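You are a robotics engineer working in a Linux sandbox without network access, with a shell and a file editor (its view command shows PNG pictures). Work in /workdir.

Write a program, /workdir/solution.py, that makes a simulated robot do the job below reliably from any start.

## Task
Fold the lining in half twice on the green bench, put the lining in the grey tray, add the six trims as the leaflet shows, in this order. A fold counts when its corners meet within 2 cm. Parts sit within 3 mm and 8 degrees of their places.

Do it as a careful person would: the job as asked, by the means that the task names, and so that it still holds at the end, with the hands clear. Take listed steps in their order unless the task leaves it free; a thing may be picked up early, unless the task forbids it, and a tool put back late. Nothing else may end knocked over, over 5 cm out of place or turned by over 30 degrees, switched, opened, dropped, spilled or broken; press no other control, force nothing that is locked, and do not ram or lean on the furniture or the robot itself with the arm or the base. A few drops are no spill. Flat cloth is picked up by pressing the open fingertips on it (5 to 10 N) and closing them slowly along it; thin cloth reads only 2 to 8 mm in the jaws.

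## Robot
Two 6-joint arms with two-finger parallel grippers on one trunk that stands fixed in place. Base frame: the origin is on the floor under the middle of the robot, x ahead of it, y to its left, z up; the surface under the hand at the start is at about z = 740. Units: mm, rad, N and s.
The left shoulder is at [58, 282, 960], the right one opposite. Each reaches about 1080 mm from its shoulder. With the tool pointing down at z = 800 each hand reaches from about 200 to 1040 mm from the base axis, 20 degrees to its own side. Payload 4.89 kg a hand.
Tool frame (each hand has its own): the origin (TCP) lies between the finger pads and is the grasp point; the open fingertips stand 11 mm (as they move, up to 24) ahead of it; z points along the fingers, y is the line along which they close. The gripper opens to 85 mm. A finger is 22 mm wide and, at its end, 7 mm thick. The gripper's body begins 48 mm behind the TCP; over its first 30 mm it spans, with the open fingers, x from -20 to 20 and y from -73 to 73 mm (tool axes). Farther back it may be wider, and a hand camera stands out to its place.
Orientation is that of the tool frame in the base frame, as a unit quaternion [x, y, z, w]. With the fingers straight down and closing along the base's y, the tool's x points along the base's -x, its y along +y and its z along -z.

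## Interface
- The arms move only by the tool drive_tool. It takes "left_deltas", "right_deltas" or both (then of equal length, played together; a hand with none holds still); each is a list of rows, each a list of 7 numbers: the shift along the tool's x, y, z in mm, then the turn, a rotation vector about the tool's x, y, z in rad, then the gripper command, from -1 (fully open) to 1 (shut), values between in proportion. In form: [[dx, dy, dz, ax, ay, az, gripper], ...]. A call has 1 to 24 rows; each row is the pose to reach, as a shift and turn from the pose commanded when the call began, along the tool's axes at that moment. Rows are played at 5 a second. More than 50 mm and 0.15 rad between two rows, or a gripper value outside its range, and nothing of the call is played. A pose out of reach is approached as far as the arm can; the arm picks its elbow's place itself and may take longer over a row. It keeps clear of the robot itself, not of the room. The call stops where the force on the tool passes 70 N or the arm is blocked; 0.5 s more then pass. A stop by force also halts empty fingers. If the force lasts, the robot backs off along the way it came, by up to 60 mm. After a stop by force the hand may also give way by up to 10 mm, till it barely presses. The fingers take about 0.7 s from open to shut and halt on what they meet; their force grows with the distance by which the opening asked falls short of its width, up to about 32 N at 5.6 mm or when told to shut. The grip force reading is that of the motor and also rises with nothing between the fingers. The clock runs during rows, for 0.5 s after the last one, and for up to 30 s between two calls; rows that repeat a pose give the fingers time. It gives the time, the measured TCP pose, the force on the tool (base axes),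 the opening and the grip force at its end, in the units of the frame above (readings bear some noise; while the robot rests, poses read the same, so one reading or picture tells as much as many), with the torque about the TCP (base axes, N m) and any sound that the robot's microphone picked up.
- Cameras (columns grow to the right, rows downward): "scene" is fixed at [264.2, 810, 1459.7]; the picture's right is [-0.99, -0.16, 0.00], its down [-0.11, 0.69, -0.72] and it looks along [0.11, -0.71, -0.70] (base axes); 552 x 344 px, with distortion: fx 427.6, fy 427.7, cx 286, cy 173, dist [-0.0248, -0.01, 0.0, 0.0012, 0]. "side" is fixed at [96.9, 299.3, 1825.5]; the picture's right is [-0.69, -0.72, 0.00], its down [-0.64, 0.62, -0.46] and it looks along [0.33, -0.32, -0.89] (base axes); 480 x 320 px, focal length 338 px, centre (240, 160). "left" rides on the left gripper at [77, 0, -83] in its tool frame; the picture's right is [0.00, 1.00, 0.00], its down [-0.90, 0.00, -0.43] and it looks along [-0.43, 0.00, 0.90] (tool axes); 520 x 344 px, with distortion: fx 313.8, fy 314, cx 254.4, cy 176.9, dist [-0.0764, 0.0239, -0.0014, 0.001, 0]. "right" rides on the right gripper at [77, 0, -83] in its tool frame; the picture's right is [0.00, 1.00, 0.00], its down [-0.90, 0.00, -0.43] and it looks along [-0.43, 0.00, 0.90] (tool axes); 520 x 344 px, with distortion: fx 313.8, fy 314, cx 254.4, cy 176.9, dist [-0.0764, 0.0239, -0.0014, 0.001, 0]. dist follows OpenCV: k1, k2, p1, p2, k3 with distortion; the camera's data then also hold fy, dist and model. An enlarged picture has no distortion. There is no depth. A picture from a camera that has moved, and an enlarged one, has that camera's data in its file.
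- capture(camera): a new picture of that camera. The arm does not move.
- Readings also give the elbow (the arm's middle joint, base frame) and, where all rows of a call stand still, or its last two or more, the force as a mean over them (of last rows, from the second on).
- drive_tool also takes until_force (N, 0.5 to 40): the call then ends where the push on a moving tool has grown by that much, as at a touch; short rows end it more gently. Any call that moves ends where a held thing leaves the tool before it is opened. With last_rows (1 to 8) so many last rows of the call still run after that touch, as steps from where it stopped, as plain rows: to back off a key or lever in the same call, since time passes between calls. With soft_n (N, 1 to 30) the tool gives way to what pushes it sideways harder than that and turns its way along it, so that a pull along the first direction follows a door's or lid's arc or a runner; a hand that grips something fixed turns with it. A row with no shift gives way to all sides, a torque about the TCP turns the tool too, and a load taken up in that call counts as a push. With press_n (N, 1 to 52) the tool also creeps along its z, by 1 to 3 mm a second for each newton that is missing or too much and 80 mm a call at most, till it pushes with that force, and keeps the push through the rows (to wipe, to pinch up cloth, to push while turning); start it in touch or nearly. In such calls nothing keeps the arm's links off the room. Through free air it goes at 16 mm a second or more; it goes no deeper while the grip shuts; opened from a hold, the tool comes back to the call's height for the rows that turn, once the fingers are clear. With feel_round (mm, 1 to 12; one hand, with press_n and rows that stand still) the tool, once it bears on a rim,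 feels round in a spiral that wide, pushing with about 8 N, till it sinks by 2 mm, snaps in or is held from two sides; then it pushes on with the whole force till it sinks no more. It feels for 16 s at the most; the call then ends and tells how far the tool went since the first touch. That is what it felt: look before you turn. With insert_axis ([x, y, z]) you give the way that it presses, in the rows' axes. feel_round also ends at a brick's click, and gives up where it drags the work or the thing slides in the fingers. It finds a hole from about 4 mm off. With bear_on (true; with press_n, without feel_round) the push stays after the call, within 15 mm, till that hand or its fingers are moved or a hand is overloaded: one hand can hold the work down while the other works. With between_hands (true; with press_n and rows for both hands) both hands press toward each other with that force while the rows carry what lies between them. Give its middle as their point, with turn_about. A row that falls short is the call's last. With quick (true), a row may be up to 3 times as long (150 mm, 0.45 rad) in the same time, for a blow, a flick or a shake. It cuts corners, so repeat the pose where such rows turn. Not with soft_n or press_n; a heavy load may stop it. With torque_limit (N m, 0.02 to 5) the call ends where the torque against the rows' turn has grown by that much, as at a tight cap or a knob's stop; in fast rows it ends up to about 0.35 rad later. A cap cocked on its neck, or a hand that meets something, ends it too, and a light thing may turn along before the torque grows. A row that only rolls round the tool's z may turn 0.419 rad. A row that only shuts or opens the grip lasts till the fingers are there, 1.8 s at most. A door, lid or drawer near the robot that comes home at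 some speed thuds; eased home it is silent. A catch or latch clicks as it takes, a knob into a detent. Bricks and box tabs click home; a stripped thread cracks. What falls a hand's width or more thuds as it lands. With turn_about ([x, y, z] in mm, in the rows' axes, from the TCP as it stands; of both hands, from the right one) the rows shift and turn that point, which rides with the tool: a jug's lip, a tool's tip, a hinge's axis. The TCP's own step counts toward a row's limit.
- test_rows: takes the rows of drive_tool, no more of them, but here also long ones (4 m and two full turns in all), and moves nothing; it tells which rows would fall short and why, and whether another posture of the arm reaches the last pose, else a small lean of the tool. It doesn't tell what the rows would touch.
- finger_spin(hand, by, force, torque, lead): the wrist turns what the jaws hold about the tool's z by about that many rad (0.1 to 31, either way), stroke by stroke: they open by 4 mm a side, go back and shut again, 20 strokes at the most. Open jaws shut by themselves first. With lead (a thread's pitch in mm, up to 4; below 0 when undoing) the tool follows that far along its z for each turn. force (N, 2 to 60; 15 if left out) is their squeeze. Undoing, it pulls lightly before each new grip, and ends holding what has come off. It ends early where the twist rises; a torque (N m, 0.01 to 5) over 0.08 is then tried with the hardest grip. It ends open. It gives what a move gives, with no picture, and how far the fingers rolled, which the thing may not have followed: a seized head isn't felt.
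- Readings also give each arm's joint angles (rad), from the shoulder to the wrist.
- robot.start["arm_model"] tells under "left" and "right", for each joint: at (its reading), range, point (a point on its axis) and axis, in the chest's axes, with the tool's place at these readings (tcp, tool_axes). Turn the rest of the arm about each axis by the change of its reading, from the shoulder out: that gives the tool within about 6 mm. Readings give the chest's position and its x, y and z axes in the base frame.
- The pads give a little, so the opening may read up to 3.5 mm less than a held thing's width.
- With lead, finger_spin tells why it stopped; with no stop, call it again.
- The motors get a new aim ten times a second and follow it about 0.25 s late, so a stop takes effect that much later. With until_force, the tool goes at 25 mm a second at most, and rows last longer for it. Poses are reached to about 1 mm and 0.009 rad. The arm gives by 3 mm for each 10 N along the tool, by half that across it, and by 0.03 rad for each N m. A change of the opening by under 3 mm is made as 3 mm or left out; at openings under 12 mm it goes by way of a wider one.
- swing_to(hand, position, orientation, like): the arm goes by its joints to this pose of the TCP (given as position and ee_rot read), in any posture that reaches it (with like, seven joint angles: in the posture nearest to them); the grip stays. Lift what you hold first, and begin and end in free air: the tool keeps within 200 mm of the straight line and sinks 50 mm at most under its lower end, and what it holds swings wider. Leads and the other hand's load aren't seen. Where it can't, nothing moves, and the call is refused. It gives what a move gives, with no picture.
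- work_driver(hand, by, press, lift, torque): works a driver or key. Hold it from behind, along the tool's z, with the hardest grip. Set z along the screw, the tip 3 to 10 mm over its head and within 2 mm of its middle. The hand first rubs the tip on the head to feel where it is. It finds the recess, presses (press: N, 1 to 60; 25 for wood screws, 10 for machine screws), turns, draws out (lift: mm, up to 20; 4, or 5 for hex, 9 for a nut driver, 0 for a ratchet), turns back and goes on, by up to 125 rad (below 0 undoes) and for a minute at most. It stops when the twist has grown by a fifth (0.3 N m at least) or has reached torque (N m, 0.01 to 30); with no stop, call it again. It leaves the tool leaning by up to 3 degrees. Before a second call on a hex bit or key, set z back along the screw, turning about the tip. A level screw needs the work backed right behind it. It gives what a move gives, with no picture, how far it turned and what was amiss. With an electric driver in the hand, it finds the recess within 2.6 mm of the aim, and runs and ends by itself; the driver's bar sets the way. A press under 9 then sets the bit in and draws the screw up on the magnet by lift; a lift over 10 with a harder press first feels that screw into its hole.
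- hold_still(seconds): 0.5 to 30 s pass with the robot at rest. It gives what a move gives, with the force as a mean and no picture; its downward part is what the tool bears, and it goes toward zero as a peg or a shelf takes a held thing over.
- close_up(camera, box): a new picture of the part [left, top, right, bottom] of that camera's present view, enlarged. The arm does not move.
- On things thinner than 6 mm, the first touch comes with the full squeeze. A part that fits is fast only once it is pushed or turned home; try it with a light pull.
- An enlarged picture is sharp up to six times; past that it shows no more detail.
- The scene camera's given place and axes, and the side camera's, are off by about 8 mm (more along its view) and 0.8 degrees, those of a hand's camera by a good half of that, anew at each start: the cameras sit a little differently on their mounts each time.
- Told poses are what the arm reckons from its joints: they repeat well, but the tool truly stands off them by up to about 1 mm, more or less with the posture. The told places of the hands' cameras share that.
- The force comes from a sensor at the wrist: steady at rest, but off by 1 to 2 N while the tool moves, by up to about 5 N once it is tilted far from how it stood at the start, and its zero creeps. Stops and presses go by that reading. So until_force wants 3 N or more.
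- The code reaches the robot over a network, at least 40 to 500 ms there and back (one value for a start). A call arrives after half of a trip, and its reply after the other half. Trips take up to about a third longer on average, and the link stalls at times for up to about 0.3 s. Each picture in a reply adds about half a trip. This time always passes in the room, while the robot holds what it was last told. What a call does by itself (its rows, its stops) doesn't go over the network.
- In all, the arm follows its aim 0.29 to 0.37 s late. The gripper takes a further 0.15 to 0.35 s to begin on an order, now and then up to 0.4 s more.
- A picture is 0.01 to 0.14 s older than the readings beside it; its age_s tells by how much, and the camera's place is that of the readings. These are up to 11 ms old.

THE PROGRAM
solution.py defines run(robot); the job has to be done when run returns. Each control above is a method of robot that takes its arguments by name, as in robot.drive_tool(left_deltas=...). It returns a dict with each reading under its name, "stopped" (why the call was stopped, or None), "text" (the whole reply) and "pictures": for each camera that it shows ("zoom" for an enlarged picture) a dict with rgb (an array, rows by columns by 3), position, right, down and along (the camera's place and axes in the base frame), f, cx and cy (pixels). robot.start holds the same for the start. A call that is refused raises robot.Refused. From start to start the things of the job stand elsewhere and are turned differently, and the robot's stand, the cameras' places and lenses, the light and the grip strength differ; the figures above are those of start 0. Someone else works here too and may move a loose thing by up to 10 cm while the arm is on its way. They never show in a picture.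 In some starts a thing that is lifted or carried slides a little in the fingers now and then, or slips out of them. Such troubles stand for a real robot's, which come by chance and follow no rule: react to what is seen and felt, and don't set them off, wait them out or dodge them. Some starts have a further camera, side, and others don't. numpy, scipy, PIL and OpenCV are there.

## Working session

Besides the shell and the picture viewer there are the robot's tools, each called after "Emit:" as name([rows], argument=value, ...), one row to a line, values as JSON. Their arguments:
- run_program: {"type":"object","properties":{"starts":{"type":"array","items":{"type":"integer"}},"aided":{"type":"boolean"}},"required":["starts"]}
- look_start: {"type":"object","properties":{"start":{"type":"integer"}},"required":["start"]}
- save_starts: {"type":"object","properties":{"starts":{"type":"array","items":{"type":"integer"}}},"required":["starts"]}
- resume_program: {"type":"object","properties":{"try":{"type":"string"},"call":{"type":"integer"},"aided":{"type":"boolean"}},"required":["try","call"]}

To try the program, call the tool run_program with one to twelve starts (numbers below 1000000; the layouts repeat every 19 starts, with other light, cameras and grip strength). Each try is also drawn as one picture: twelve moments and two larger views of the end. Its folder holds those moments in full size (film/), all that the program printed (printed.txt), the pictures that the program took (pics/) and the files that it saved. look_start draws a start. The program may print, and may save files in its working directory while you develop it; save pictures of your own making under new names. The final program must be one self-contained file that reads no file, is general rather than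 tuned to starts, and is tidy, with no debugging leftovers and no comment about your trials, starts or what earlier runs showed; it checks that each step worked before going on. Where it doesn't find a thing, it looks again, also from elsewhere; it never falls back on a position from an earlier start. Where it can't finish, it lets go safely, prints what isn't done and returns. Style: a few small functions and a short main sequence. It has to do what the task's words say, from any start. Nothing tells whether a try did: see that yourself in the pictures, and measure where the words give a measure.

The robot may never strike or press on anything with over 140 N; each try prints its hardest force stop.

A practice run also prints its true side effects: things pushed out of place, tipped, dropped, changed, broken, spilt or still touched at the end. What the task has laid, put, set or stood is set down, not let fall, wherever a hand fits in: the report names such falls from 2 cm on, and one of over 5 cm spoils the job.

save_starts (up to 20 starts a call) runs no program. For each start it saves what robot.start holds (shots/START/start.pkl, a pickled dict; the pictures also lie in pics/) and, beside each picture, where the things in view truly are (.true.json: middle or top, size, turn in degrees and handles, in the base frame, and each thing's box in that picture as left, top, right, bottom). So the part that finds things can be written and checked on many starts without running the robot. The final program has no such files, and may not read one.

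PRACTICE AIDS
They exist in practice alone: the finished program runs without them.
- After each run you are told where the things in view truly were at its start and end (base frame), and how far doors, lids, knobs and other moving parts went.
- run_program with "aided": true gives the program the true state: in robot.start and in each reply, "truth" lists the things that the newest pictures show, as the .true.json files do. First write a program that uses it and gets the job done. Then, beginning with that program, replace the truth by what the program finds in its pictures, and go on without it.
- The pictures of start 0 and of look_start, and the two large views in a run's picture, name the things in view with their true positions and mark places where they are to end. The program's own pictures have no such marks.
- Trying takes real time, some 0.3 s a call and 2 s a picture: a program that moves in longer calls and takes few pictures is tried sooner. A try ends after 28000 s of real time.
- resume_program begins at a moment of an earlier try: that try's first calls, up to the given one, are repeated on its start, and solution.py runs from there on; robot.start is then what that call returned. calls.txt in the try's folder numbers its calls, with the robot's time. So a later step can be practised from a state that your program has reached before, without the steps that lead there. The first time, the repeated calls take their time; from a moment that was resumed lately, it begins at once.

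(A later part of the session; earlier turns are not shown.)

```bash
cd /workdir && cat dev/p2_clothsee.py dev/p3_survey.py
```

```text
# ---------------------------------------------------------------- seeing the lining

SIDE = 315.             # of the square lining
MAP_ORIGIN, MAP_SIZE = np.array([100., -950.]), np.array([800., 1400.])


def hsv(rgb, blur=1.):
    return np.moveaxis(cv2.cvtColor(cv2.GaussianBlur(rgb, (0, 0), blur), cv2.COLOR_RGB2HSV).astype(float), -1, 0)


def largest(mask):
    labels, count = ndimage.label(mask)
    return labels == 1 + np.argmax(np.bincount(labels.ravel())[1:]) if count else mask


def is_lining(rgb):
    """The patch that holds the most deep yellow, with its paler sheen."""
    hue, saturation, value = hsv(rgb)
    yellow = ndimage.binary_opening((hue > 16.5) & (hue < 36) & (saturation > 85) & (value > 35), iterations=2)
    labels, _ = ndimage.label(yellow)
    deep = np.bincount(labels[yellow & (saturation > 155) & (hue > 18.5)], minlength=1)
    return (labels == np.argmax(deep)) & (deep.max() > 200)


def warmth(rgb):
    return (rgb[..., 0] - rgb[..., 2]) / (rgb[..., 0] + rgb[..., 2] + 5)


def is_bench(rgb):
    hue, saturation, value = hsv(rgb)
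    green = (hue > 45) & (hue < 95) & (saturation > 45) & (value > 15)
    if not green.any():
        return green
    return (np.abs(hue - np.median(hue[green])) < 10) & (saturation > 0.65 * np.median(saturation[green])) & (value > 15)


class Lining:
    """The lining's outline and corners, from a picture taken above it."""

    def __init__(self, view, z=BENCH + 2):
        self.view, self.plan = view, view.plan(MAP_ORIGIN, MAP_SIZE, z)
        core = is_lining(self.plan)
        self.area, self.whole = 0., False
        if core.sum() < 4000:
            return
        soft = cv2.GaussianBlur(self.plan.astype(np.float32), (0, 0), 1.)
        near = ndimage.distance_transform_edt(~core)
        rim = 0.4 * np.median(soft[core], 0) + 0.6 * np.median(soft[(near > 5) & (near < 12)], 0)
        self.mask = ndimage.binary_fill_holes(largest((warmth(soft) > warmth(rim)) & (near < 15)))
        outline = max(cv2.findContours(self.mask.astype(np.uint8), cv2.RETR_EXTERNAL, cv2.CHAIN_APPROX_NONE)[0], key=len)
        outline = ndimage.gaussian_filter1d(outline[:, 0, ::-1] + MAP_ORIGIN, 1.5, axis=0, mode='wrap')
        run = np.r_[0, np.cumsum(np.linalg.norm(np.diff(outline, axis=0), axis=1))]
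        self.outline = np.stack([np.interp(np.arange(run[-1]), run, c) for c in outline.T], -1)
        self.area = float(self.mask.sum())
        self.centre = np.array(ndimage.center_of_mass(self.mask)) + MAP_ORIGIN
        self.shade = np.log(soft[..., :2].sum(-1) + 1)
        self.whole = np.mean(self.plan[(near > 4) & (near < 8)].max(1) == 0) < 0.002
        middle, _, angle = cv2.minAreaRect(self.outline.astype(np.float32))
        self.middle, self.ahead = np.array(middle), bearing((angle + 45) % 90 - 45)
        self.across = leftward(self.ahead)
        self.size = np.ptp(self.outline @ np.c_[self.ahead, self.across], axis=0)
        self.fill = self.area / self.size.prod()

    def edge(self, start, way):
        """Where the outline is crossed on going from `start` along `way`."""
        along, aside = (self.outline - start) @ way, (self.outline - start) @ leftward(way)
        crossing = np.argsort(np.abs(aside) + 1e3 * (along < 0))[:16]
        return start + way * np.median(along[crossing])

    def corners(self):
        """The outline's tips, the likeliest true corner first."""
        ahead, behind = (np.roll(self.outline, k, 0) - self.outline for k in (-16, 16))
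        angle = np.degrees(np.arctan2(ahead[:, 0] * behind[:, 1] - ahead[:, 1] * behind[:, 0],
                                      np.sum(ahead * behind, 1))) % 360
        tips = np.flatnonzero((angle == ndimage.minimum_filter1d(angle, 31, mode='wrap')) & (angle < 140))
        return sorted((Corner(self, i) for i in tips), key=lambda corner: corner.doubt)


class Corner:
    """A tip of the outline: its place, its two edges, and how unlike a flat corner it is."""

    def __init__(self, lining, index):
        outline, self.index = lining.outline, index
        arms = [outline[(index + way * np.arange(5, 45)) % len(outline)] for way in (1, -1)]
        self.edges = [unit(arm[15:25].mean(0) - arm[:10].mean(0)) for arm in arms]
        self.place = outline[index]
        self.angle = np.degrees(np.arccos(np.clip(self.edges[0] @ self.edges[1], -1, 1)))
        normals = [np.array([-edge[1], edge[0]]) for edge in self.edges]
        self.bend = max(np.abs((arm - arm[:25].mean(0)) @ n).max() for arm, n in zip(arms, normals))
        self.blunt = max(abs((self.place - arm[:25].mean(0)) @ n) for arm, n in zip(arms, normals))
        u, v = np.meshgrid(np.arange(6, 40, 2.), np.arange(6, 40, 2.))
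        inside = self.place + u.reshape(-1, 1) * self.edges[0] + v.reshape(-1, 1) * self.edges[1]
        self.uneven = np.std(ndimage.map_coordinates(lining.shade, (inside - MAP_ORIGIN).T, order=1, mode='nearest'))
        self.doubt = np.linalg.norm([(self.angle - 88) / 15, self.bend / 5, self.blunt / 3, self.uneven / 0.04])


def hanging_tips(view, guess):
    """The rays to the lowest tips of the lining that hangs near `guess`."""
    hue, saturation, _ = hsv(view.rgb, 0.6)
    patch = ndimage.binary_propagation(is_lining(view.rgb), np.ones((3, 3)), (hue > 15) & (hue < 42) & (saturation > 85))
    lowest = (patch * np.arange(len(patch))[:, None]).max(0)
    columns, found = find_peaks(lowest, prominence=4, height=1)
    tips = np.c_[columns, found['peak_heights']]
    per_mm = view.lens[0, 0] / np.linalg.norm(guess - view.place)
    tips = tips[np.linalg.norm(tips - view.pixels(guess), axis=1) < 75 * per_mm]
    if not len(tips):
        raise Failed('the corners of the lining were not seen')
    return view.rays(tips[tips[:, 1] > tips[:, 1].max() - 25 * per_mm])


# ---------------------------------------------------------------- the survey

PARK = {'left': np.array([450., 380., TRAVEL]), 'right': np.array([450., -420., TRAVEL])}
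SURVEY = [([480, -60, BENCH], 540, 0, 0), ([630, -40, 800], 450, 0, 10), ([600, 40, 800], 420, 60, 30),
          ([630, -40, 800], 380, 0, 45), ([600, -100, 800], 420, -60, 30), ([520, 80, 780], 430, 0, 25)]


def park(rig, *hands):
    """Straight up, then out of the way."""
    rig.rise(hands, TRAVEL - 100)
    for hand in hands:
        rig.move({hand: rig.route(hand, PARK[hand], tool())})


class Bench:
    """Where the bench is bare (or under the lining): a site for folding, and a spot with room to turn the lining."""

    def __init__(self, views):
        plans = [view.plan(MAP_ORIGIN, MAP_SIZE, BENCH, 4.) for view in views]
        covered = [ndimage.binary_fill_holes(ndimage.binary_dilation(is_lining(plan), iterations=2)) for plan in plans]
        bare = np.any([ndimage.binary_opening(is_bench(plan)) for plan in plans] + covered, 0)
        bare = largest(ndimage.binary_closing(bare, iterations=2))
        self.clearance = 4 * (ndimage.distance_transform_edt(bare) - ndimage.distance_transform_edt(~bare))
        self.wall = MAP_ORIGIN[1] + 4 * np.median(np.argmax(bare[80:130], 1))
        for depth in range(360, 300, -8):
            fits = np.argwhere(ndimage.minimum_filter(bare, (depth // 4, 109), mode='constant')) * 4 + MAP_ORIGIN
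            fits = fits[(fits[:, 1] > -480) & (fits[:, 1] < 0)]
            if len(fits):
                break
        else:
            raise Failed('there is no room on the bench to spread the lining')
        self.site = fits[fits[:, 1] > fits[:, 1].max() - 10].mean(0)
        roomy = np.argwhere(self.clearance >= min(self.clearance.max(), 228)) * 4 + MAP_ORIGIN
        self.spot = roomy[np.argmin(np.linalg.norm(roomy - self.site, axis=1))]

    def room(self, xy):
        return ndimage.map_coordinates(self.clearance, (np.reshape(xy, (-1, 2)) - MAP_ORIGIN).T / 4, order=1)

    def reached(self, xy, margin):
        """Whether the right hand can touch the bench there, clear of the robot, the wall and all that stands about."""
        out, (centre, forearm, _) = xy - SHOULDER['right'], wrist('right', *off_body('right', at(xy, BENCH), tool()))
        return 185 < np.linalg.norm(out) < REACH and abs(leftward(unit(out)) @ xy) > 215 and \
            self.room(xy)[0] > 10 and self.room(centre[:2])[0] > margin and forearm[1] > self.wall + 85


def survey(rig):
    """Finds how each hand's camera really sits, from its pictures of the leaflet and the tray."""
    park(rig, *HANDS)
    views = []
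    for hand in HANDS:
        pictures = []
        for shift in (0, -80, 80):
            pictures += [rig.look_at(hand, np.add(target, [0, shift, 0]), *how).picture for target, *how in SURVEY]
            fix = mount_error(pictures)
            if fix is not None:
                break
        else:
            raise Failed(f'the {hand} camera could not be calibrated')
        rig.fix[hand] = fix
        views += [View(picture, fix) for picture in pictures]
        if hand == 'right':
            views += [rig.look_at(hand, at([x, -500], BENCH), 540) for x in (620, 470)]
        else:
            park(rig, hand)
    return Bench(views)


def find_lining(rig, guess):
    """Looks from above until the whole lining is in the middle of the picture."""
    rig.rise(HANDS, TRAVEL - 100)
    if rig.place('left')[1] < 250:
        park(rig, 'left')
    elsewhere = [np.array(xy, float) for xy in ([450, -450], [450, -100], [600, -550], [450, 100])]
    for _ in range(8):
        spot = np.clip(guess + [70, 0], [440, -560], [700, 60])
        lining = Lining(rig.look_at('right', at(spot, BENCH), 520))
        if lining.area and lining.whole and np.linalg.norm(lining.centre - guess) < 70:
            return lining
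        if not lining.area and not elsewhere:
            break
        guess = lining.centre if lining.area else elsewhere.pop(0)
    raise Failed('the lining was not found')
```

```bash
cd /workdir && cat dev/p4_spread.py
```

```text
# ---------------------------------------------------------------- spreading the lining

SIGN = {'left': 1, 'right': -1}
INSET = 13.             # the lining is pinched this far from its edge


def slide(rig, start, end):
    """The right hand draws the cloth from `start` to `end` under its fingertips; briskly, as a long touch chatters."""
    axes = max((off_body('right', at(xy, BENCH), tool())[1] for xy in (start, (start + end) / 2, end)), key=lambda a: a[2, 2])
    rig.opening['right'] = 0
    rig.move({'right': [by_tips(at(start, BENCH + height), axes) for height in (160, 40)]})
    rig.go('right', *by_tips(at(start, BENCH + 4 + 8 * abs(axes[2, 0])), axes), step=10)
    shares = [0] * 3 + [*np.linspace(0, 1, 2 + int(np.linalg.norm(end - start) / V['pace']))]
    shifts = [at((end - start) * share, 0) for share in shares] + [at(end - start, 40)]
    rig.press({'right': [[*shift @ axes, 0, 0, 0, 0] for shift in shifts]}, 7)
    rig.shift(['right'], 40 * Z)


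def lengths(bench, start, way, longest):
    """The ends of the pulls from `start` along `way` for which there is room."""
    for length in np.arange(30, longest + 1, 10) if bench.reached(start, 30) else ():
        end = start + length * way
        if not bench.reached(end, 60) or bench.room(end + 40 * way)[0] < 5 or np.linalg.norm(end - SHOULDER['right']) < 220:
            break
        yield end


def opening_pull(bench, lining, pulled):
    """The start and end of the pull at a tip most likely to open the lining; tips near `pulled` have just had one."""
    options = []
    for corner in lining.corners():
        wanted = np.clip(260 - np.linalg.norm(corner.place - lining.centre), 50, 150) * (1.4 if lining.area < 55000 else 1)
        start = corner.place + (18 + wanted / 12) * unit(sum(corner.edges))
        fresh = 0.1 if min((np.linalg.norm(start - last) for last in pulled), default=99) < 45 else 1
        for swerve in range(-60, 61, 10):
            way = bearing(heading(unit(-sum(corner.edges)) + unit(corner.place - lining.centre)) + swerve)
            roomy = 1 + np.clip((bench.spot - lining.centre) @ way / 300, -0.5, 0.5)
            worth = fresh * roomy * np.cos(np.radians(swerve)) / (1 + corner.doubt / 3)
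            options += [(-worth * np.linalg.norm(end - start), *start, *end) for end in lengths(bench, start, way, wanted)]
    if not options:
        raise Failed('no corner of the lining is within reach')
    return np.reshape(min(options)[1:], (2, 2))


def awkwardness(bench, middle, ahead, easy=300):
    """By how much the ends of the lining's middle line lie beyond the hands' reach, or nearer to a shoulder than `easy`."""
    misses = [3 * (abs(heading(ahead)) - 50)]
    for hand in HANDS:
        xy = middle + SIGN[hand] * leftward(ahead) * (SIDE / 2 - INSET)
        out = xy - SHOULDER[hand]
        misses += [300 - np.linalg.norm(out), (easy - np.linalg.norm(out)) / 8, np.linalg.norm(out) - 850,
                   255 - abs(leftward(unit(out)) @ xy), 70 - bench.room(xy)[0],
                   bench.wall + 85 - wrist(hand, at(xy, BENCH), tool())[1][1]]
    return np.maximum(misses, 0).sum()


def tows(bench, lining):
    """The (start, end, new middle, turn) of pulls near the open lining's edge; it follows like a trailer."""
    square = np.c_[lining.ahead, lining.across]
    for own in [np.roll([way * 0.86, share], k) for way in (1, -1) for share in np.linspace(-0.86, 0.86, 9) for k in (0, 1)]:
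        start = lining.middle + square @ (own * lining.size / 2)
        radius = np.linalg.norm(start - lining.middle)
        if np.linalg.norm(lining.outline - start, axis=1).min() < 14 or not lining.mask[tuple((start - MAP_ORIGIN).astype(int))]:
            continue
        for skew in range(-48, 49, 6):
            way = heading(start - lining.middle) - skew
            for end in lengths(bench, start, bearing(way), 180) if ((lining.outline - start) @ bearing(way)).max() < 45 else ():
                fading = np.exp(-np.linalg.norm(end - start) * radius / (radius ** 2 + 122 ** 2))
                rest = 2 * np.degrees(np.arctan(np.tan(np.radians(skew / 2)) * fading))
                yield start, end, end - radius * bearing(way + rest), rest - skew


def towing_pull(bench, lining, ways):
    """The pull that best brings the lining within reach for a fold in one of those ways; with none, also away from its tuck."""
    options = []
    for start, end, middle, turned in tows(bench, lining):
        rim = [middle + bearing(heading(lining.ahead) + turned + 45 * k) * SIDE / 2 * (1.41 if k % 2 else 1) for k in range(8)]
        cost = min(np.mean([awkwardness(bench, middle + off, bearing(heading(ahead) + turned + more), 460)
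                            for off, more in (([12, 0], 4), ([-12, -12], -4))]) for ahead in ways or directions(lining))
        cost += 2 * np.maximum(12 - bench.room(rim), 0).sum() + np.linalg.norm(end - start) / 20 + abs(turned) / 10
        options.append((cost if ways else cost / 2 - (end - start) @ unit(lining.centre - lining.middle), *start, *end))
    return np.reshape(min(options)[1:], (2, 2)) if options else opening_pull(bench, lining, [])


def directions(lining):
    return [way * np.sign(way[0]) for way in (lining.ahead, lining.across + 1e-9)]


def middle_line(lining, ahead):
    """The ends of the middle line across `ahead`, each measured from a flat corner; None if the lining is too rumpled."""
    square = np.c_[ahead, leftward(ahead)]
    outline = (lining.outline - lining.middle) @ square
    half, ends = np.ptp(outline, axis=0) / 2, {}
    sharp = [(corner.place - lining.middle) @ square for corner in lining.corners() if corner.doubt < 2.5]
    for hand in HANDS:
        marks = np.array([along for along, aside in sharp if SIGN[hand] * aside > half[1] - 14 and abs(along) > half[0] - 10])
        edge = outline[(np.abs(outline[:, 0]) < 50) & (SIGN[hand] * outline[:, 1] > 0), 1]
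        if np.abs(2 * half - SIDE - 2).max() > 8 or not len(marks) or np.abs(edge).min() < half[1] - 12:
            return None
        along = np.average(marks - np.sign(marks) * (SIDE / 2 - 1.5), weights=np.exp((np.abs(marks) - SIDE / 2) / 6))
        ends[hand] = lining.edge(lining.middle + along * ahead, SIGN[hand] * leftward(ahead))
    return ends


def spread_out(rig, bench):
    """Pulls the lining flat and within reach, and tells the ends of its middle line. A tucked corner falls open in the fold."""
    lining, pulled, idle, towed = find_lining(rig, bench.spot), [], 0, 0
    for _ in range(20):
        ways = [ahead for ahead in directions(lining) if middle_line(lining, ahead)]
        best = min(ways, key=lambda ahead: awkwardness(bench, lining.middle, ahead), default=None)
        if ways and awkwardness(bench, lining.middle, best) <= 4 * towed:
            return middle_line(lining, best)
        area, guess, towed = lining.area, lining.centre, towed + bool(ways)
        try:
            tow = ways or (idle % 2 and lining.area > 0.6 * SIDE ** 2)
            start, end = towing_pull(bench, lining, ways) if tow else opening_pull(bench, lining, pulled[-2:])
            slide(rig, start, end)
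            pulled, guess = pulled + [end], guess + (end - start) / 2
        except Failed:
            put_down(rig)
        lining = find_lining(rig, guess)
        idle = 0 if lining.area > area + 2500 else idle + 1
    raise Failed('the lining could not be spread flat')


# ---------------------------------------------------------------- taking cloth

def pinch(rig, poses, opening, drift=0.):
    """Presses the open fingertips on the cloth and closes them slowly along it; a pose is (place, axes).

    With a drift of 1 or -1, one finger stays where it is and the other one goes all the way.
    """
    openings = [opening] * 6 + [*np.linspace(opening, 0, int(opening / 4) + 2)[1:], 0, 0, 0]
    for force in (7, 10, 10):
        rig.opening.update(dict.fromkeys(poses, opening))
        for heights, step in (((200, 30) if force == 7 else (30,), 48), ((3,), 8)):
            rig.move({hand: [by_tips(at(xy, BENCH + h), axes) for h in heights] for hand, (xy, axes) in poses.items()}, step=step)
        rig.press({hand: [[0, drift * (opening - now) / 2, 0, 0, 0, 0, now] for now in openings] for hand in poses}, force)
        rig.grip(poses, 0, 0)
        note('pressed')
        poses = {hand: pose for hand, pose in poses.items() if rig.gap(hand) < 0.8}
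        if not poses:
            return
        rig.shift(poses, 25 * Z)
    raise Failed('the lining could not be pinched up')


def holding(rig, hands):
    if min(rig.gap(hand) for hand in hands) < 0.8:
        raise Failed('the lining is not in the fingers')


def put_down(rig):
    """Lowers whatever cloth the hands still hold, lets go of it and draws the hands back."""
    shut = [hand for hand in HANDS if rig.opening[hand] < 15]
    held = [hand for hand in shut if rig.gap(hand) > 0.8]
    drop = min((rig.tips(hand)[2] - BENCH - 15 for hand in held), default=0)
    with suppress(Failed):
        if drop > 80:
            rig.shift(held, -Z * (drop - 80), step=30)
        if drop > 3:
            rig.shift(held, -Z * min(drop, 80), until_force=5)
    with suppress(Failed):
        if shut:
            rig.grip(shut, 10, 20, 30, 30, 30)
    close = np.linalg.norm(rig.place('left') - rig.place('right')) < 260
    for hand, other in (HANDS, HANDS[::-1]):
        with suppress(Failed):
            if rig.place(hand)[2] < TRAVEL - 120:
                apart = unit((rig.place(hand) - rig.place(other)) * [1, 1, 0]) * 50 * close
                back = rig.place(hand) - 45 * rig.axes(hand)[:, 2]
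                rig.move({hand: [(back, None), (back + apart + 50 * Z, None)]}, step=15)
```

```bash
cd /workdir && cat dev/p7_trims.py; cat dev/e51.py; wc -l dev/p*.py
```

```text
# ---------------------------------------------------------------- adding the trims

# In the leaflet's order: the trim, its seat on the tray, the height of the peg or pocket there.
KIT = [(shape, np.array(seat[:2], float), seat[2])
       for shape, seat in zip((WEBBING, CONE, ZIP_TAPE, BOBBIN, BOBBIN, BUCKLE), PEGS + [(*POCKET, 8)])]
GRIP_DEPTH = {WEBBING: 20, CONE: 38, ZIP_TAPE: 19, BOBBIN: 10, BUCKLE: 8.5}
SURE = {WEBBING: 0.45, CONE: 0.25, ZIP_TAPE: 0.45, BOBBIN: 0.45, BUCKLE: 0.33}
LEAFLET = np.array([(172 + 0.57 * z, y, z - 17) for z in range(0, 200, 15) for y in range(-390, 40, 15)])


def clearance(place, axes, opening, cloud):
    """How near the left gripper and its camera come to any of those points."""
    seen = (cloud - place) @ axes
    back = reach_of_fingers(opening) - seen[:, 2]
    thick = np.interp(back, [35, 45, 95, 105], [11, 20, 20, 45])
    wide = np.interp(back, [0, 30, 45, 75], [opening / 2 + 8, opening / 2 + 14, opening / 2 + 32, opening / 6 + 60])
    gaps = np.max([np.abs(seen[:, 0]) - thick, np.abs(seen[:, 1]) - wide, -back], 0)
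    return min(gaps.min(), np.linalg.norm(seen - CAMERA_AT, axis=1).min() - 35)


def strain(place, axes, opening, cloud):
    """The cost of a pose for the left arm: out of its easy reach, near to things, or turned far."""
    centre, forearm, _ = wrist('left', place, axes)
    out, rolled = centre[:2] - SHOULDER['left'], abs(twist('left', place, axes))
    misses = [285 - np.linalg.norm(out), np.linalg.norm(out) - 850, 240 - abs(leftward(unit(out)) @ centre[:2]),
              850 - forearm[2], 3 * (rolled - 140), BENCH + 45 - (place + axes @ CAMERA_AT)[2]]
    return 10 * np.maximum(misses, 0).sum() + 6 * max(10 - clearance(place, axes, opening, cloud), 0) + rolled / 15


def easiest(rig, options):
    """Of options that begin with (cost, place, axes), the cheapest one that the left arm can reach from above."""
    for option in sorted(options, key=lambda option: option[0])[:40]:
        place, axes = option[1:3]
        if rig.reaches('left', rig.route('left', place - 50 * axes[:, 2] + 60 * Z, axes) + [(place - 3 * Z, axes)]):
            return option
    raise Failed('a place is out of reach')


def two_looks(rig, target):
    """A whole and an enlarged picture of the target from either side."""
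    return zip(*[(rig.look_at('left', target, 270, roll=roll), rig.look('left', [135, 95, 375, 255])) for roll in (25, -25)])


def find_tray(rig):
    """The tray, and its grey as the left camera sees it."""
    for target in ([500, 120], [460, 0], [460, 240]):
        rig.rise(['left'], TRAVEL - 150)
        tray = tray_in([rig.look_at('left', at(target, BENCH), 500)])
        if tray.score > 0.25:
            views, _ = two_looks(rig, tray.point([80, 0, 20]))
            tray.refine(views, (2, 2, 1, 0, 0, 0.5))
            plate = views[0].pixels(tray.point([[(57, y, 0) for y in range(0, 120, 5)]]))
            tray.grey = np.median(sample(views[0].rgb, plate)[0], 0)
            if tray.score > 0.3:
                return tray
    raise Failed('the tray was not found')


def fixtures(tray, placed):
    """Points on the tray, the leaflet behind it and the trims that are in their places."""
    trims = [at(seat, shape.height) + shape.edges.mean(1) for shape, seat, _ in placed]
    return tray.point(np.vstack([TRAY.edges.mean(1), LEAFLET, *trims]))


def sighted(views, shape, place, axes):
    return max((Sighting(views, shape, place, axes, doubt) for doubt in ((3, 3, 4, 7, 7, 4), (2, 2, 3, 4, 4, 3))),
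               key=lambda trim: trim.score)


def find_trim(rig, shape, tray, placed):
    """A loose trim of that shape, points on all that stands near it, and spots on the bare bench."""
    for aside, toppled in ((240, shape is CONE), (0, shape is CONE), (240, True), (0, True), (520, True), (-300, True)):
        rig.rise(['left'], TRAVEL - 150)
        views = [rig.look_at('left', tray.point([x, aside, 0]), 450) for x in (110, -70)]
        own = grid((-300, 300), (aside - 140, aside + 220), 4)
        loose = [(own[:, 0] < 170) | (own[:, 1] > 60)] + [np.linalg.norm(own - seat, axis=1) > 22 for _, seat, _ in placed]
        spots = tray.point(np.c_[own, 0 * own[:, 0]])[np.all(loose, 0), :2]
        spots = spots[spots[:, 0] > 220]
        for guess in trims_in(views, shape, tray.grey, spots, toppled)[:3]:
            if guess.score < 0.7 * SURE[shape]:
                break
            trim = sighted(list(two_looks(rig, guess.middle))[1], shape, guess.place, guess.axes)
            note('guess', guess, trim)
            if trim.score > SURE[shape] and all(np.linalg.norm(trim.middle - tray.point([*seat, 5])) > 12 for _, seat, _ in placed):
                near = spots[np.linalg.norm(spots - trim.middle[:2], axis=1) < 130]
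                others = [other.cloud() for kind in SURE for other in trims_in(views, kind, tray.grey, near, kind is CONE)[:2]
                          if other.score > SURE[kind] + 0.05 and np.linalg.norm(other.middle - trim.middle) > 22]
                return trim, np.vstack([fixtures(tray, placed)] + others), bare_spots(views, trim.middle[:2])
    raise Failed(f'the {shape.name} was not found')


def bare_spots(views, near):
    """Spots with room on the bare bench within the left hand's easy reach, the nearest first."""
    origin, size = np.array([200., -500.]), np.array([600., 1300.])
    bare = np.any([ndimage.binary_opening(is_bench(view.plan(origin, size, BENCH, 4.))) for view in views], 0)
    spots = np.argwhere(ndimage.distance_transform_edt(ndimage.binary_closing(bare)) > 17)[::7] * 4 + origin
    spots = spots[np.abs(np.linalg.norm(spots - SHOULDER['left'], axis=1) - 560) < 200]
    return spots[np.argsort(np.linalg.norm(spots - near, axis=1))]


def outside(cloud, middle, shape):
    """The points that do not belong to a peg or pocket which holds such a trim there."""
    return cloud[np.linalg.norm(cloud[:, :2] - middle[:2], axis=1) > (10 if shape.round else 42)]


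def grasps(trim):
    """The (cost, place, axes, width) of the ways to take a trim; with no cost it can go straight to its seat."""
    shape = trim.shape
    if trim.tilt > 45:
        tip = heading(trim.up)
        for lean in (55, 45, 20, 0, -20):
            for axes in (tool(tip, -lean), tool(tip + 180, lean)):
                yield 100 - lean, trim.middle + 3 * Z - 6 * axes[:, 2], axes, shape.width + 4
        return
    for yaw in range(0, 360, 10 if shape.round else 90):
        crosswise = not shape.round and yaw % 180 == 0
        width = 64 if crosswise else shape.width
        for lean in range(-50, 51, 10):
            axes = trim.axes @ tool(yaw, lean)
            tips = trim.point([0, 0, 11 * np.sin(np.radians(abs(lean))) - GRIP_DEPTH[shape]])
            yield 40 * crosswise + 30 * bool(lean) + abs(lean), tips - axes[:, 2] * reach_of_fingers(width), axes, width


def pick_up(rig, trim, cloud, tried):
    """Takes the trim in the left hand; tells its pose in the tool's frame, and whether it can go straight to its seat."""
    def cost(extra, place, axes, width):
        again = sum(abs(axes[:, 1] @ closing) > 0.85 for closing in tried)
        return extra + 50 * again + 20 * abs(axes[2, 1]) + strain(place, axes, min(width + 14, OPEN), cloud)

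    shape, cloud = trim.shape, outside(cloud, trim.middle, trim.shape)
    _, place, axes, width, extra = easiest(rig, [(cost(*grasp), *grasp[1:], grasp[0]) for grasp in grasps(trim)])
    note('grasp', extra, _, heading(axes[:, 1]) - 90, clearance(place, axes, width + 14, cloud))
    over = place - axes[:, 2] * (GRIP_DEPTH[shape] + 25)
    rig.opening['left'] = min(width + 14, OPEN)
    rig.move({'left': rig.route('left', over + 70 * Z, axes) + [(over, axes)]})
    again = Sighting([rig.look('left')], shape, trim.place, trim.axes, (1.5, 1.5, 1, 2, 2, 2))
    note('again', again, again.place - trim.place)
    if again.score < 0.6 * SURE[shape] or np.linalg.norm(again.place - trim.place) > 6:
        raise Failed(f'the {shape.name} has been moved')
    tried.append(axes[:, 1])
    rig.go('left', place, axes, until_force=5)
    short = np.linalg.norm(rig.place('left') - place)
    if short > GRIP_DEPTH[shape] * 0.6:
        raise Failed(f'the fingers could not get round the {shape.name}')
    if rig.touched():
        rig.shift(['left'], -1.5 * axes[:, 2])
    rig.grip(['left'], width + 6, width, width - 6, 0, 0)
    note('gripped', short, rig.gap('left'))
    if abs(rig.gap('left') + 1 - width) > 6:
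        raise Failed(f'the {shape.name} is not in the fingers')
    tried.clear()
    return (axes.T @ (trim.place - rig.place('left')) * [1, 0, 1], axes.T @ trim.axes), extra == 0 and short < 3


def in_hand(rig, view, shape, hold):
    """How the trim sits in the tool's frame: as it was taken, unless the picture shows that it has slid."""
    if rig.gap('left') < shape.width - 8:
        raise Failed(f'the {shape.name} has slipped out of the fingers')
    place, axes = rig.place('left'), rig.axes('left')
    top, turned = place + axes @ hold[0], axes @ hold[1]
    trim = max((Sighting([view], shape, top, turned, doubt) for doubt in ((1, 1, 1, 2, 2, 1), (3, 3, 3, 7, 7, 3))),
               key=lambda seen: seen.score)
    moved = np.array([trim.place - top, trim.point([0, 0, -shape.height]) - top + turned[:, 2] * shape.height])
    slid = np.linalg.norm(np.cross(moved, unit(top - view.place)), axis=1).max()
    note('inhand', trim, axes.T @ (trim.place - place), hold[0], np.degrees(axes.T @ trim.up)[:2], slid)
    if slid < 1.8 and np.linalg.norm(moved[0]) < 7:
        return hold
    pitch = np.degrees(np.cross(turned[:, 2], trim.up) @ axes[:, 1])
    return axes.T @ (trim.place - place) * [1, 0, 1], turn(Y, pitch) @ hold[1]


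def carrying(hold, place, axes):
    """The tool's pose that brings the held trim to that pose."""
    turned = axes @ hold[1].T
    return place - turned @ hold[0], turned


def carry(rig, shape, place, axes, cloud):
    """Takes the held trim to that pose of the tool, no higher than what stands on the way makes needful."""
    start = rig.place('left')
    way = start[:2] + np.linspace(0, 1, 40)[:, None] * (place - start)[:2]
    aside = np.linalg.norm(cloud[:, None, :2] - way, axis=2).min(1)
    below = max(shape.height - GRIP_DEPTH[shape], shape.width / 4) + FINGERS
    tops = cloud[:, 2] + np.interp(aside - shape.width / 2, [20, 30, 110, 120], [below + 10, -15, -45, -300])
    level = max(tops.max(), start[2] + 25, place[2])
    rig.go('left', at(start, level), step=25)
    rig.move({'left': rig.route('left', at(place, level), axes) + [(place, axes)]}, step=25)


def let_go(rig, width):
    rig.grip(['left'], *[min(width + more, OPEN) for more in (0, 4, 4, 4)])
    rig.shift(['left'], -35 * rig.axes('left')[:, 2], step=12)
    rig.shift(['left'], 50 * Z)


def give_up_hold(rig):
    """After a mishap: lowers whatever the left hand still holds until it stands, and draws the hand back."""
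    with suppress(Failed):
        if rig.opening['left'] == 0 and rig.gap('left') > 6:
            rig.go('left', at(rig.place('left'), BENCH + 20), until_force=4)
    with suppress(Failed):
        if rig.place('left')[2] < BENCH + 130:
            let_go(rig, max(rig.gap('left'), rig.opening['left'] - 4))


def set_aside(rig, shape, hold, cloud, spots):
    """Sets the held trim on the bare bench, upright if the hand can turn it so, to be taken afresh."""
    gap, options = rig.gap('left'), []
    upright = hold[1][2, 2] < -0.65
    for spot in spots[:40]:
        for yaw in range(0, 360, 15) if upright else [90]:
            axes = turn(Z, yaw) @ (np.eye(3) if upright else turn(Y, 90) @ turn(Z, heading(hold[1][2, :2])).T)
            place, axes = carrying(hold, at(spot, BENCH + (shape.height if upright else shape.width / 2 + 4)), axes)
            cost = strain(place, axes, gap + 12, cloud) + np.linalg.norm(spot - spots[0]) / 10
            options.append((cost + 8 * Rotation.from_matrix(axes @ rig.axes('left').T).magnitude(), place, axes))
    cost, place, axes = easiest(rig, options)
    note('aside', cost, place, axes[:, 2], heading(axes[:, 1]) - 90)
    carry(rig, shape, place + 30 * Z, axes, cloud)
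    if rig.go('left', place - 8 * Z, axes, until_force=4):
        rig.shift(['left'], 0.5 * Z)
    let_go(rig, gap + 6)


def put_on_seat(rig, shape, seat, rise, tray, hold, cloud):
    """Lowers the held trim on to its peg or into its pocket; tells whether it went home."""
    def pose(height):
        return carrying(hold, tray.point([*seat, shape.height + height]), tray.axes @ turn(Z, yaw))

    def home():
        return rig.place('left')[2] < pose(3.5)[0][2]

    around, options = outside(cloud, tray.point([*seat, 0]), shape), []
    for yaw in range(0, 360, 10 if shape.round else 180):
        options.append((strain(*pose(0), shape.width + 7, around), *pose(0), yaw))
    yaw = easiest(rig, options)[3]
    note('seat', heading(pose(0)[1][:, 1]) - 90, clearance(*pose(0), shape.width + 11, around))
    carry(rig, shape, *pose(rise + 18), cloud)
    for _ in range(3):
        rig.wait()
        view = rig.look('left')
        hold = in_hand(rig, view, shape, hold)
        before = tray.point([*seat, 0])
        tray.refine([view], (0.8, 0.8, 0, 0, 0, 0.2))
        note('tray', tray, tray.point([*seat, 0]) - before)
        rig.go('left', *pose(rise + 4), step=10)
        rig.go('left', *pose(-1), until_force=6)
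        note('down2', rig.place('left') - pose(0)[0], rig.force('left'), rig.touched())
        for feeling in ({}, {'feel_round': 4}):
            if not home():
                rig.drive({'left': [[0] * 7] * 14}, press_n=9, **feeling)
                note('felt', feeling, rig.place('left') - pose(0)[0], rig.force('left'))
        if home() and rig.gap('left') > shape.width - 8:
            let_go(rig, shape.width + 2)
            return True
        rig.go('left', at(rig.place('left'), pose(rise + 18)[0][2]), step=10)
    return False


def seated(rig, shape, seat, tray):
    """Whether such a trim sits properly on that seat; the pictures also tell where the tray is now."""
    rig.rise(['left'], TRAVEL - 200)
    whole, enlarged = two_looks(rig, tray.point([*seat, shape.height / 2]))
    tray.refine(whole, (2, 2, 0.3, 0, 0, 0.7))
    if tray.score < 0.25:
        vars(tray).update(vars(find_tray(rig)))
        whole, enlarged = two_looks(rig, tray.point([*seat, shape.height / 2]))
    trim = sighted(enlarged, shape, tray.point([*seat, shape.height]), tray.axes)
    off = trim.place - tray.point([*seat, shape.height])
    note('seated', tray, trim, off, half_turn(heading(trim.axes[:, 0]) - heading(tray.axes[:, 0])))
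    return trim.score > 0.8 * SURE[shape] and np.linalg.norm(off[:2]) < 3 and abs(off[2]) < 2.8 and trim.tilt < 7


def add_trim(rig, tray, placed):
    """Puts the next trim after those `placed` in its place."""
    shape, seat, rise = KIT[len(placed)]
    tried, offered = [], False
    for _ in range(12):
        try:
            if offered and seated(rig, shape, seat, tray):
                return
            offered = False
            trim, cloud, spots = find_trim(rig, shape, tray, placed)
            hold, offered = pick_up(rig, trim, cloud, tried)
            if not (offered and put_on_seat(rig, shape, seat, rise, tray, hold, cloud)):
                set_aside(rig, shape, hold, cloud, spots)
        except Failed as e:
            note('failed', e)
            give_up_hold(rig)
    raise Failed(f'the {shape.name} could not be put in its place')
def run(robot):
    rig = Rig(robot); survey_left(rig); log('VARIANT', layout(robot))
    try:
        tray = find_tray(rig); log('tray', _sight(tray), tray.grey)
        for done in range(6):
            add_trim(rig, tray, KIT[:done]); log('RESULT', KIT[done][0].name, rig.state['clock'])
    except Failed as e: log('RESULT FAILED', e)
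    except Exception as e:
        import traceback; log('RESULT CRASH', traceback.format_exc()[-600:])
    rig.rise(['left'], TRAVEL)
_find = find_trim
def find_trim(rig, *a):
    if rig.state['clock'] > 620: raise RuntimeError('time')
    return _find(rig, *a)
  342 dev/p1_core.py
  110 dev/p2_clothsee.py
   84 dev/p3_survey.py
  174 dev/p4_spread.py
  172 dev/p5_fold.py
  167 dev/p6_trimsee.py
  291 dev/p7_trims.py
 1340 total
```

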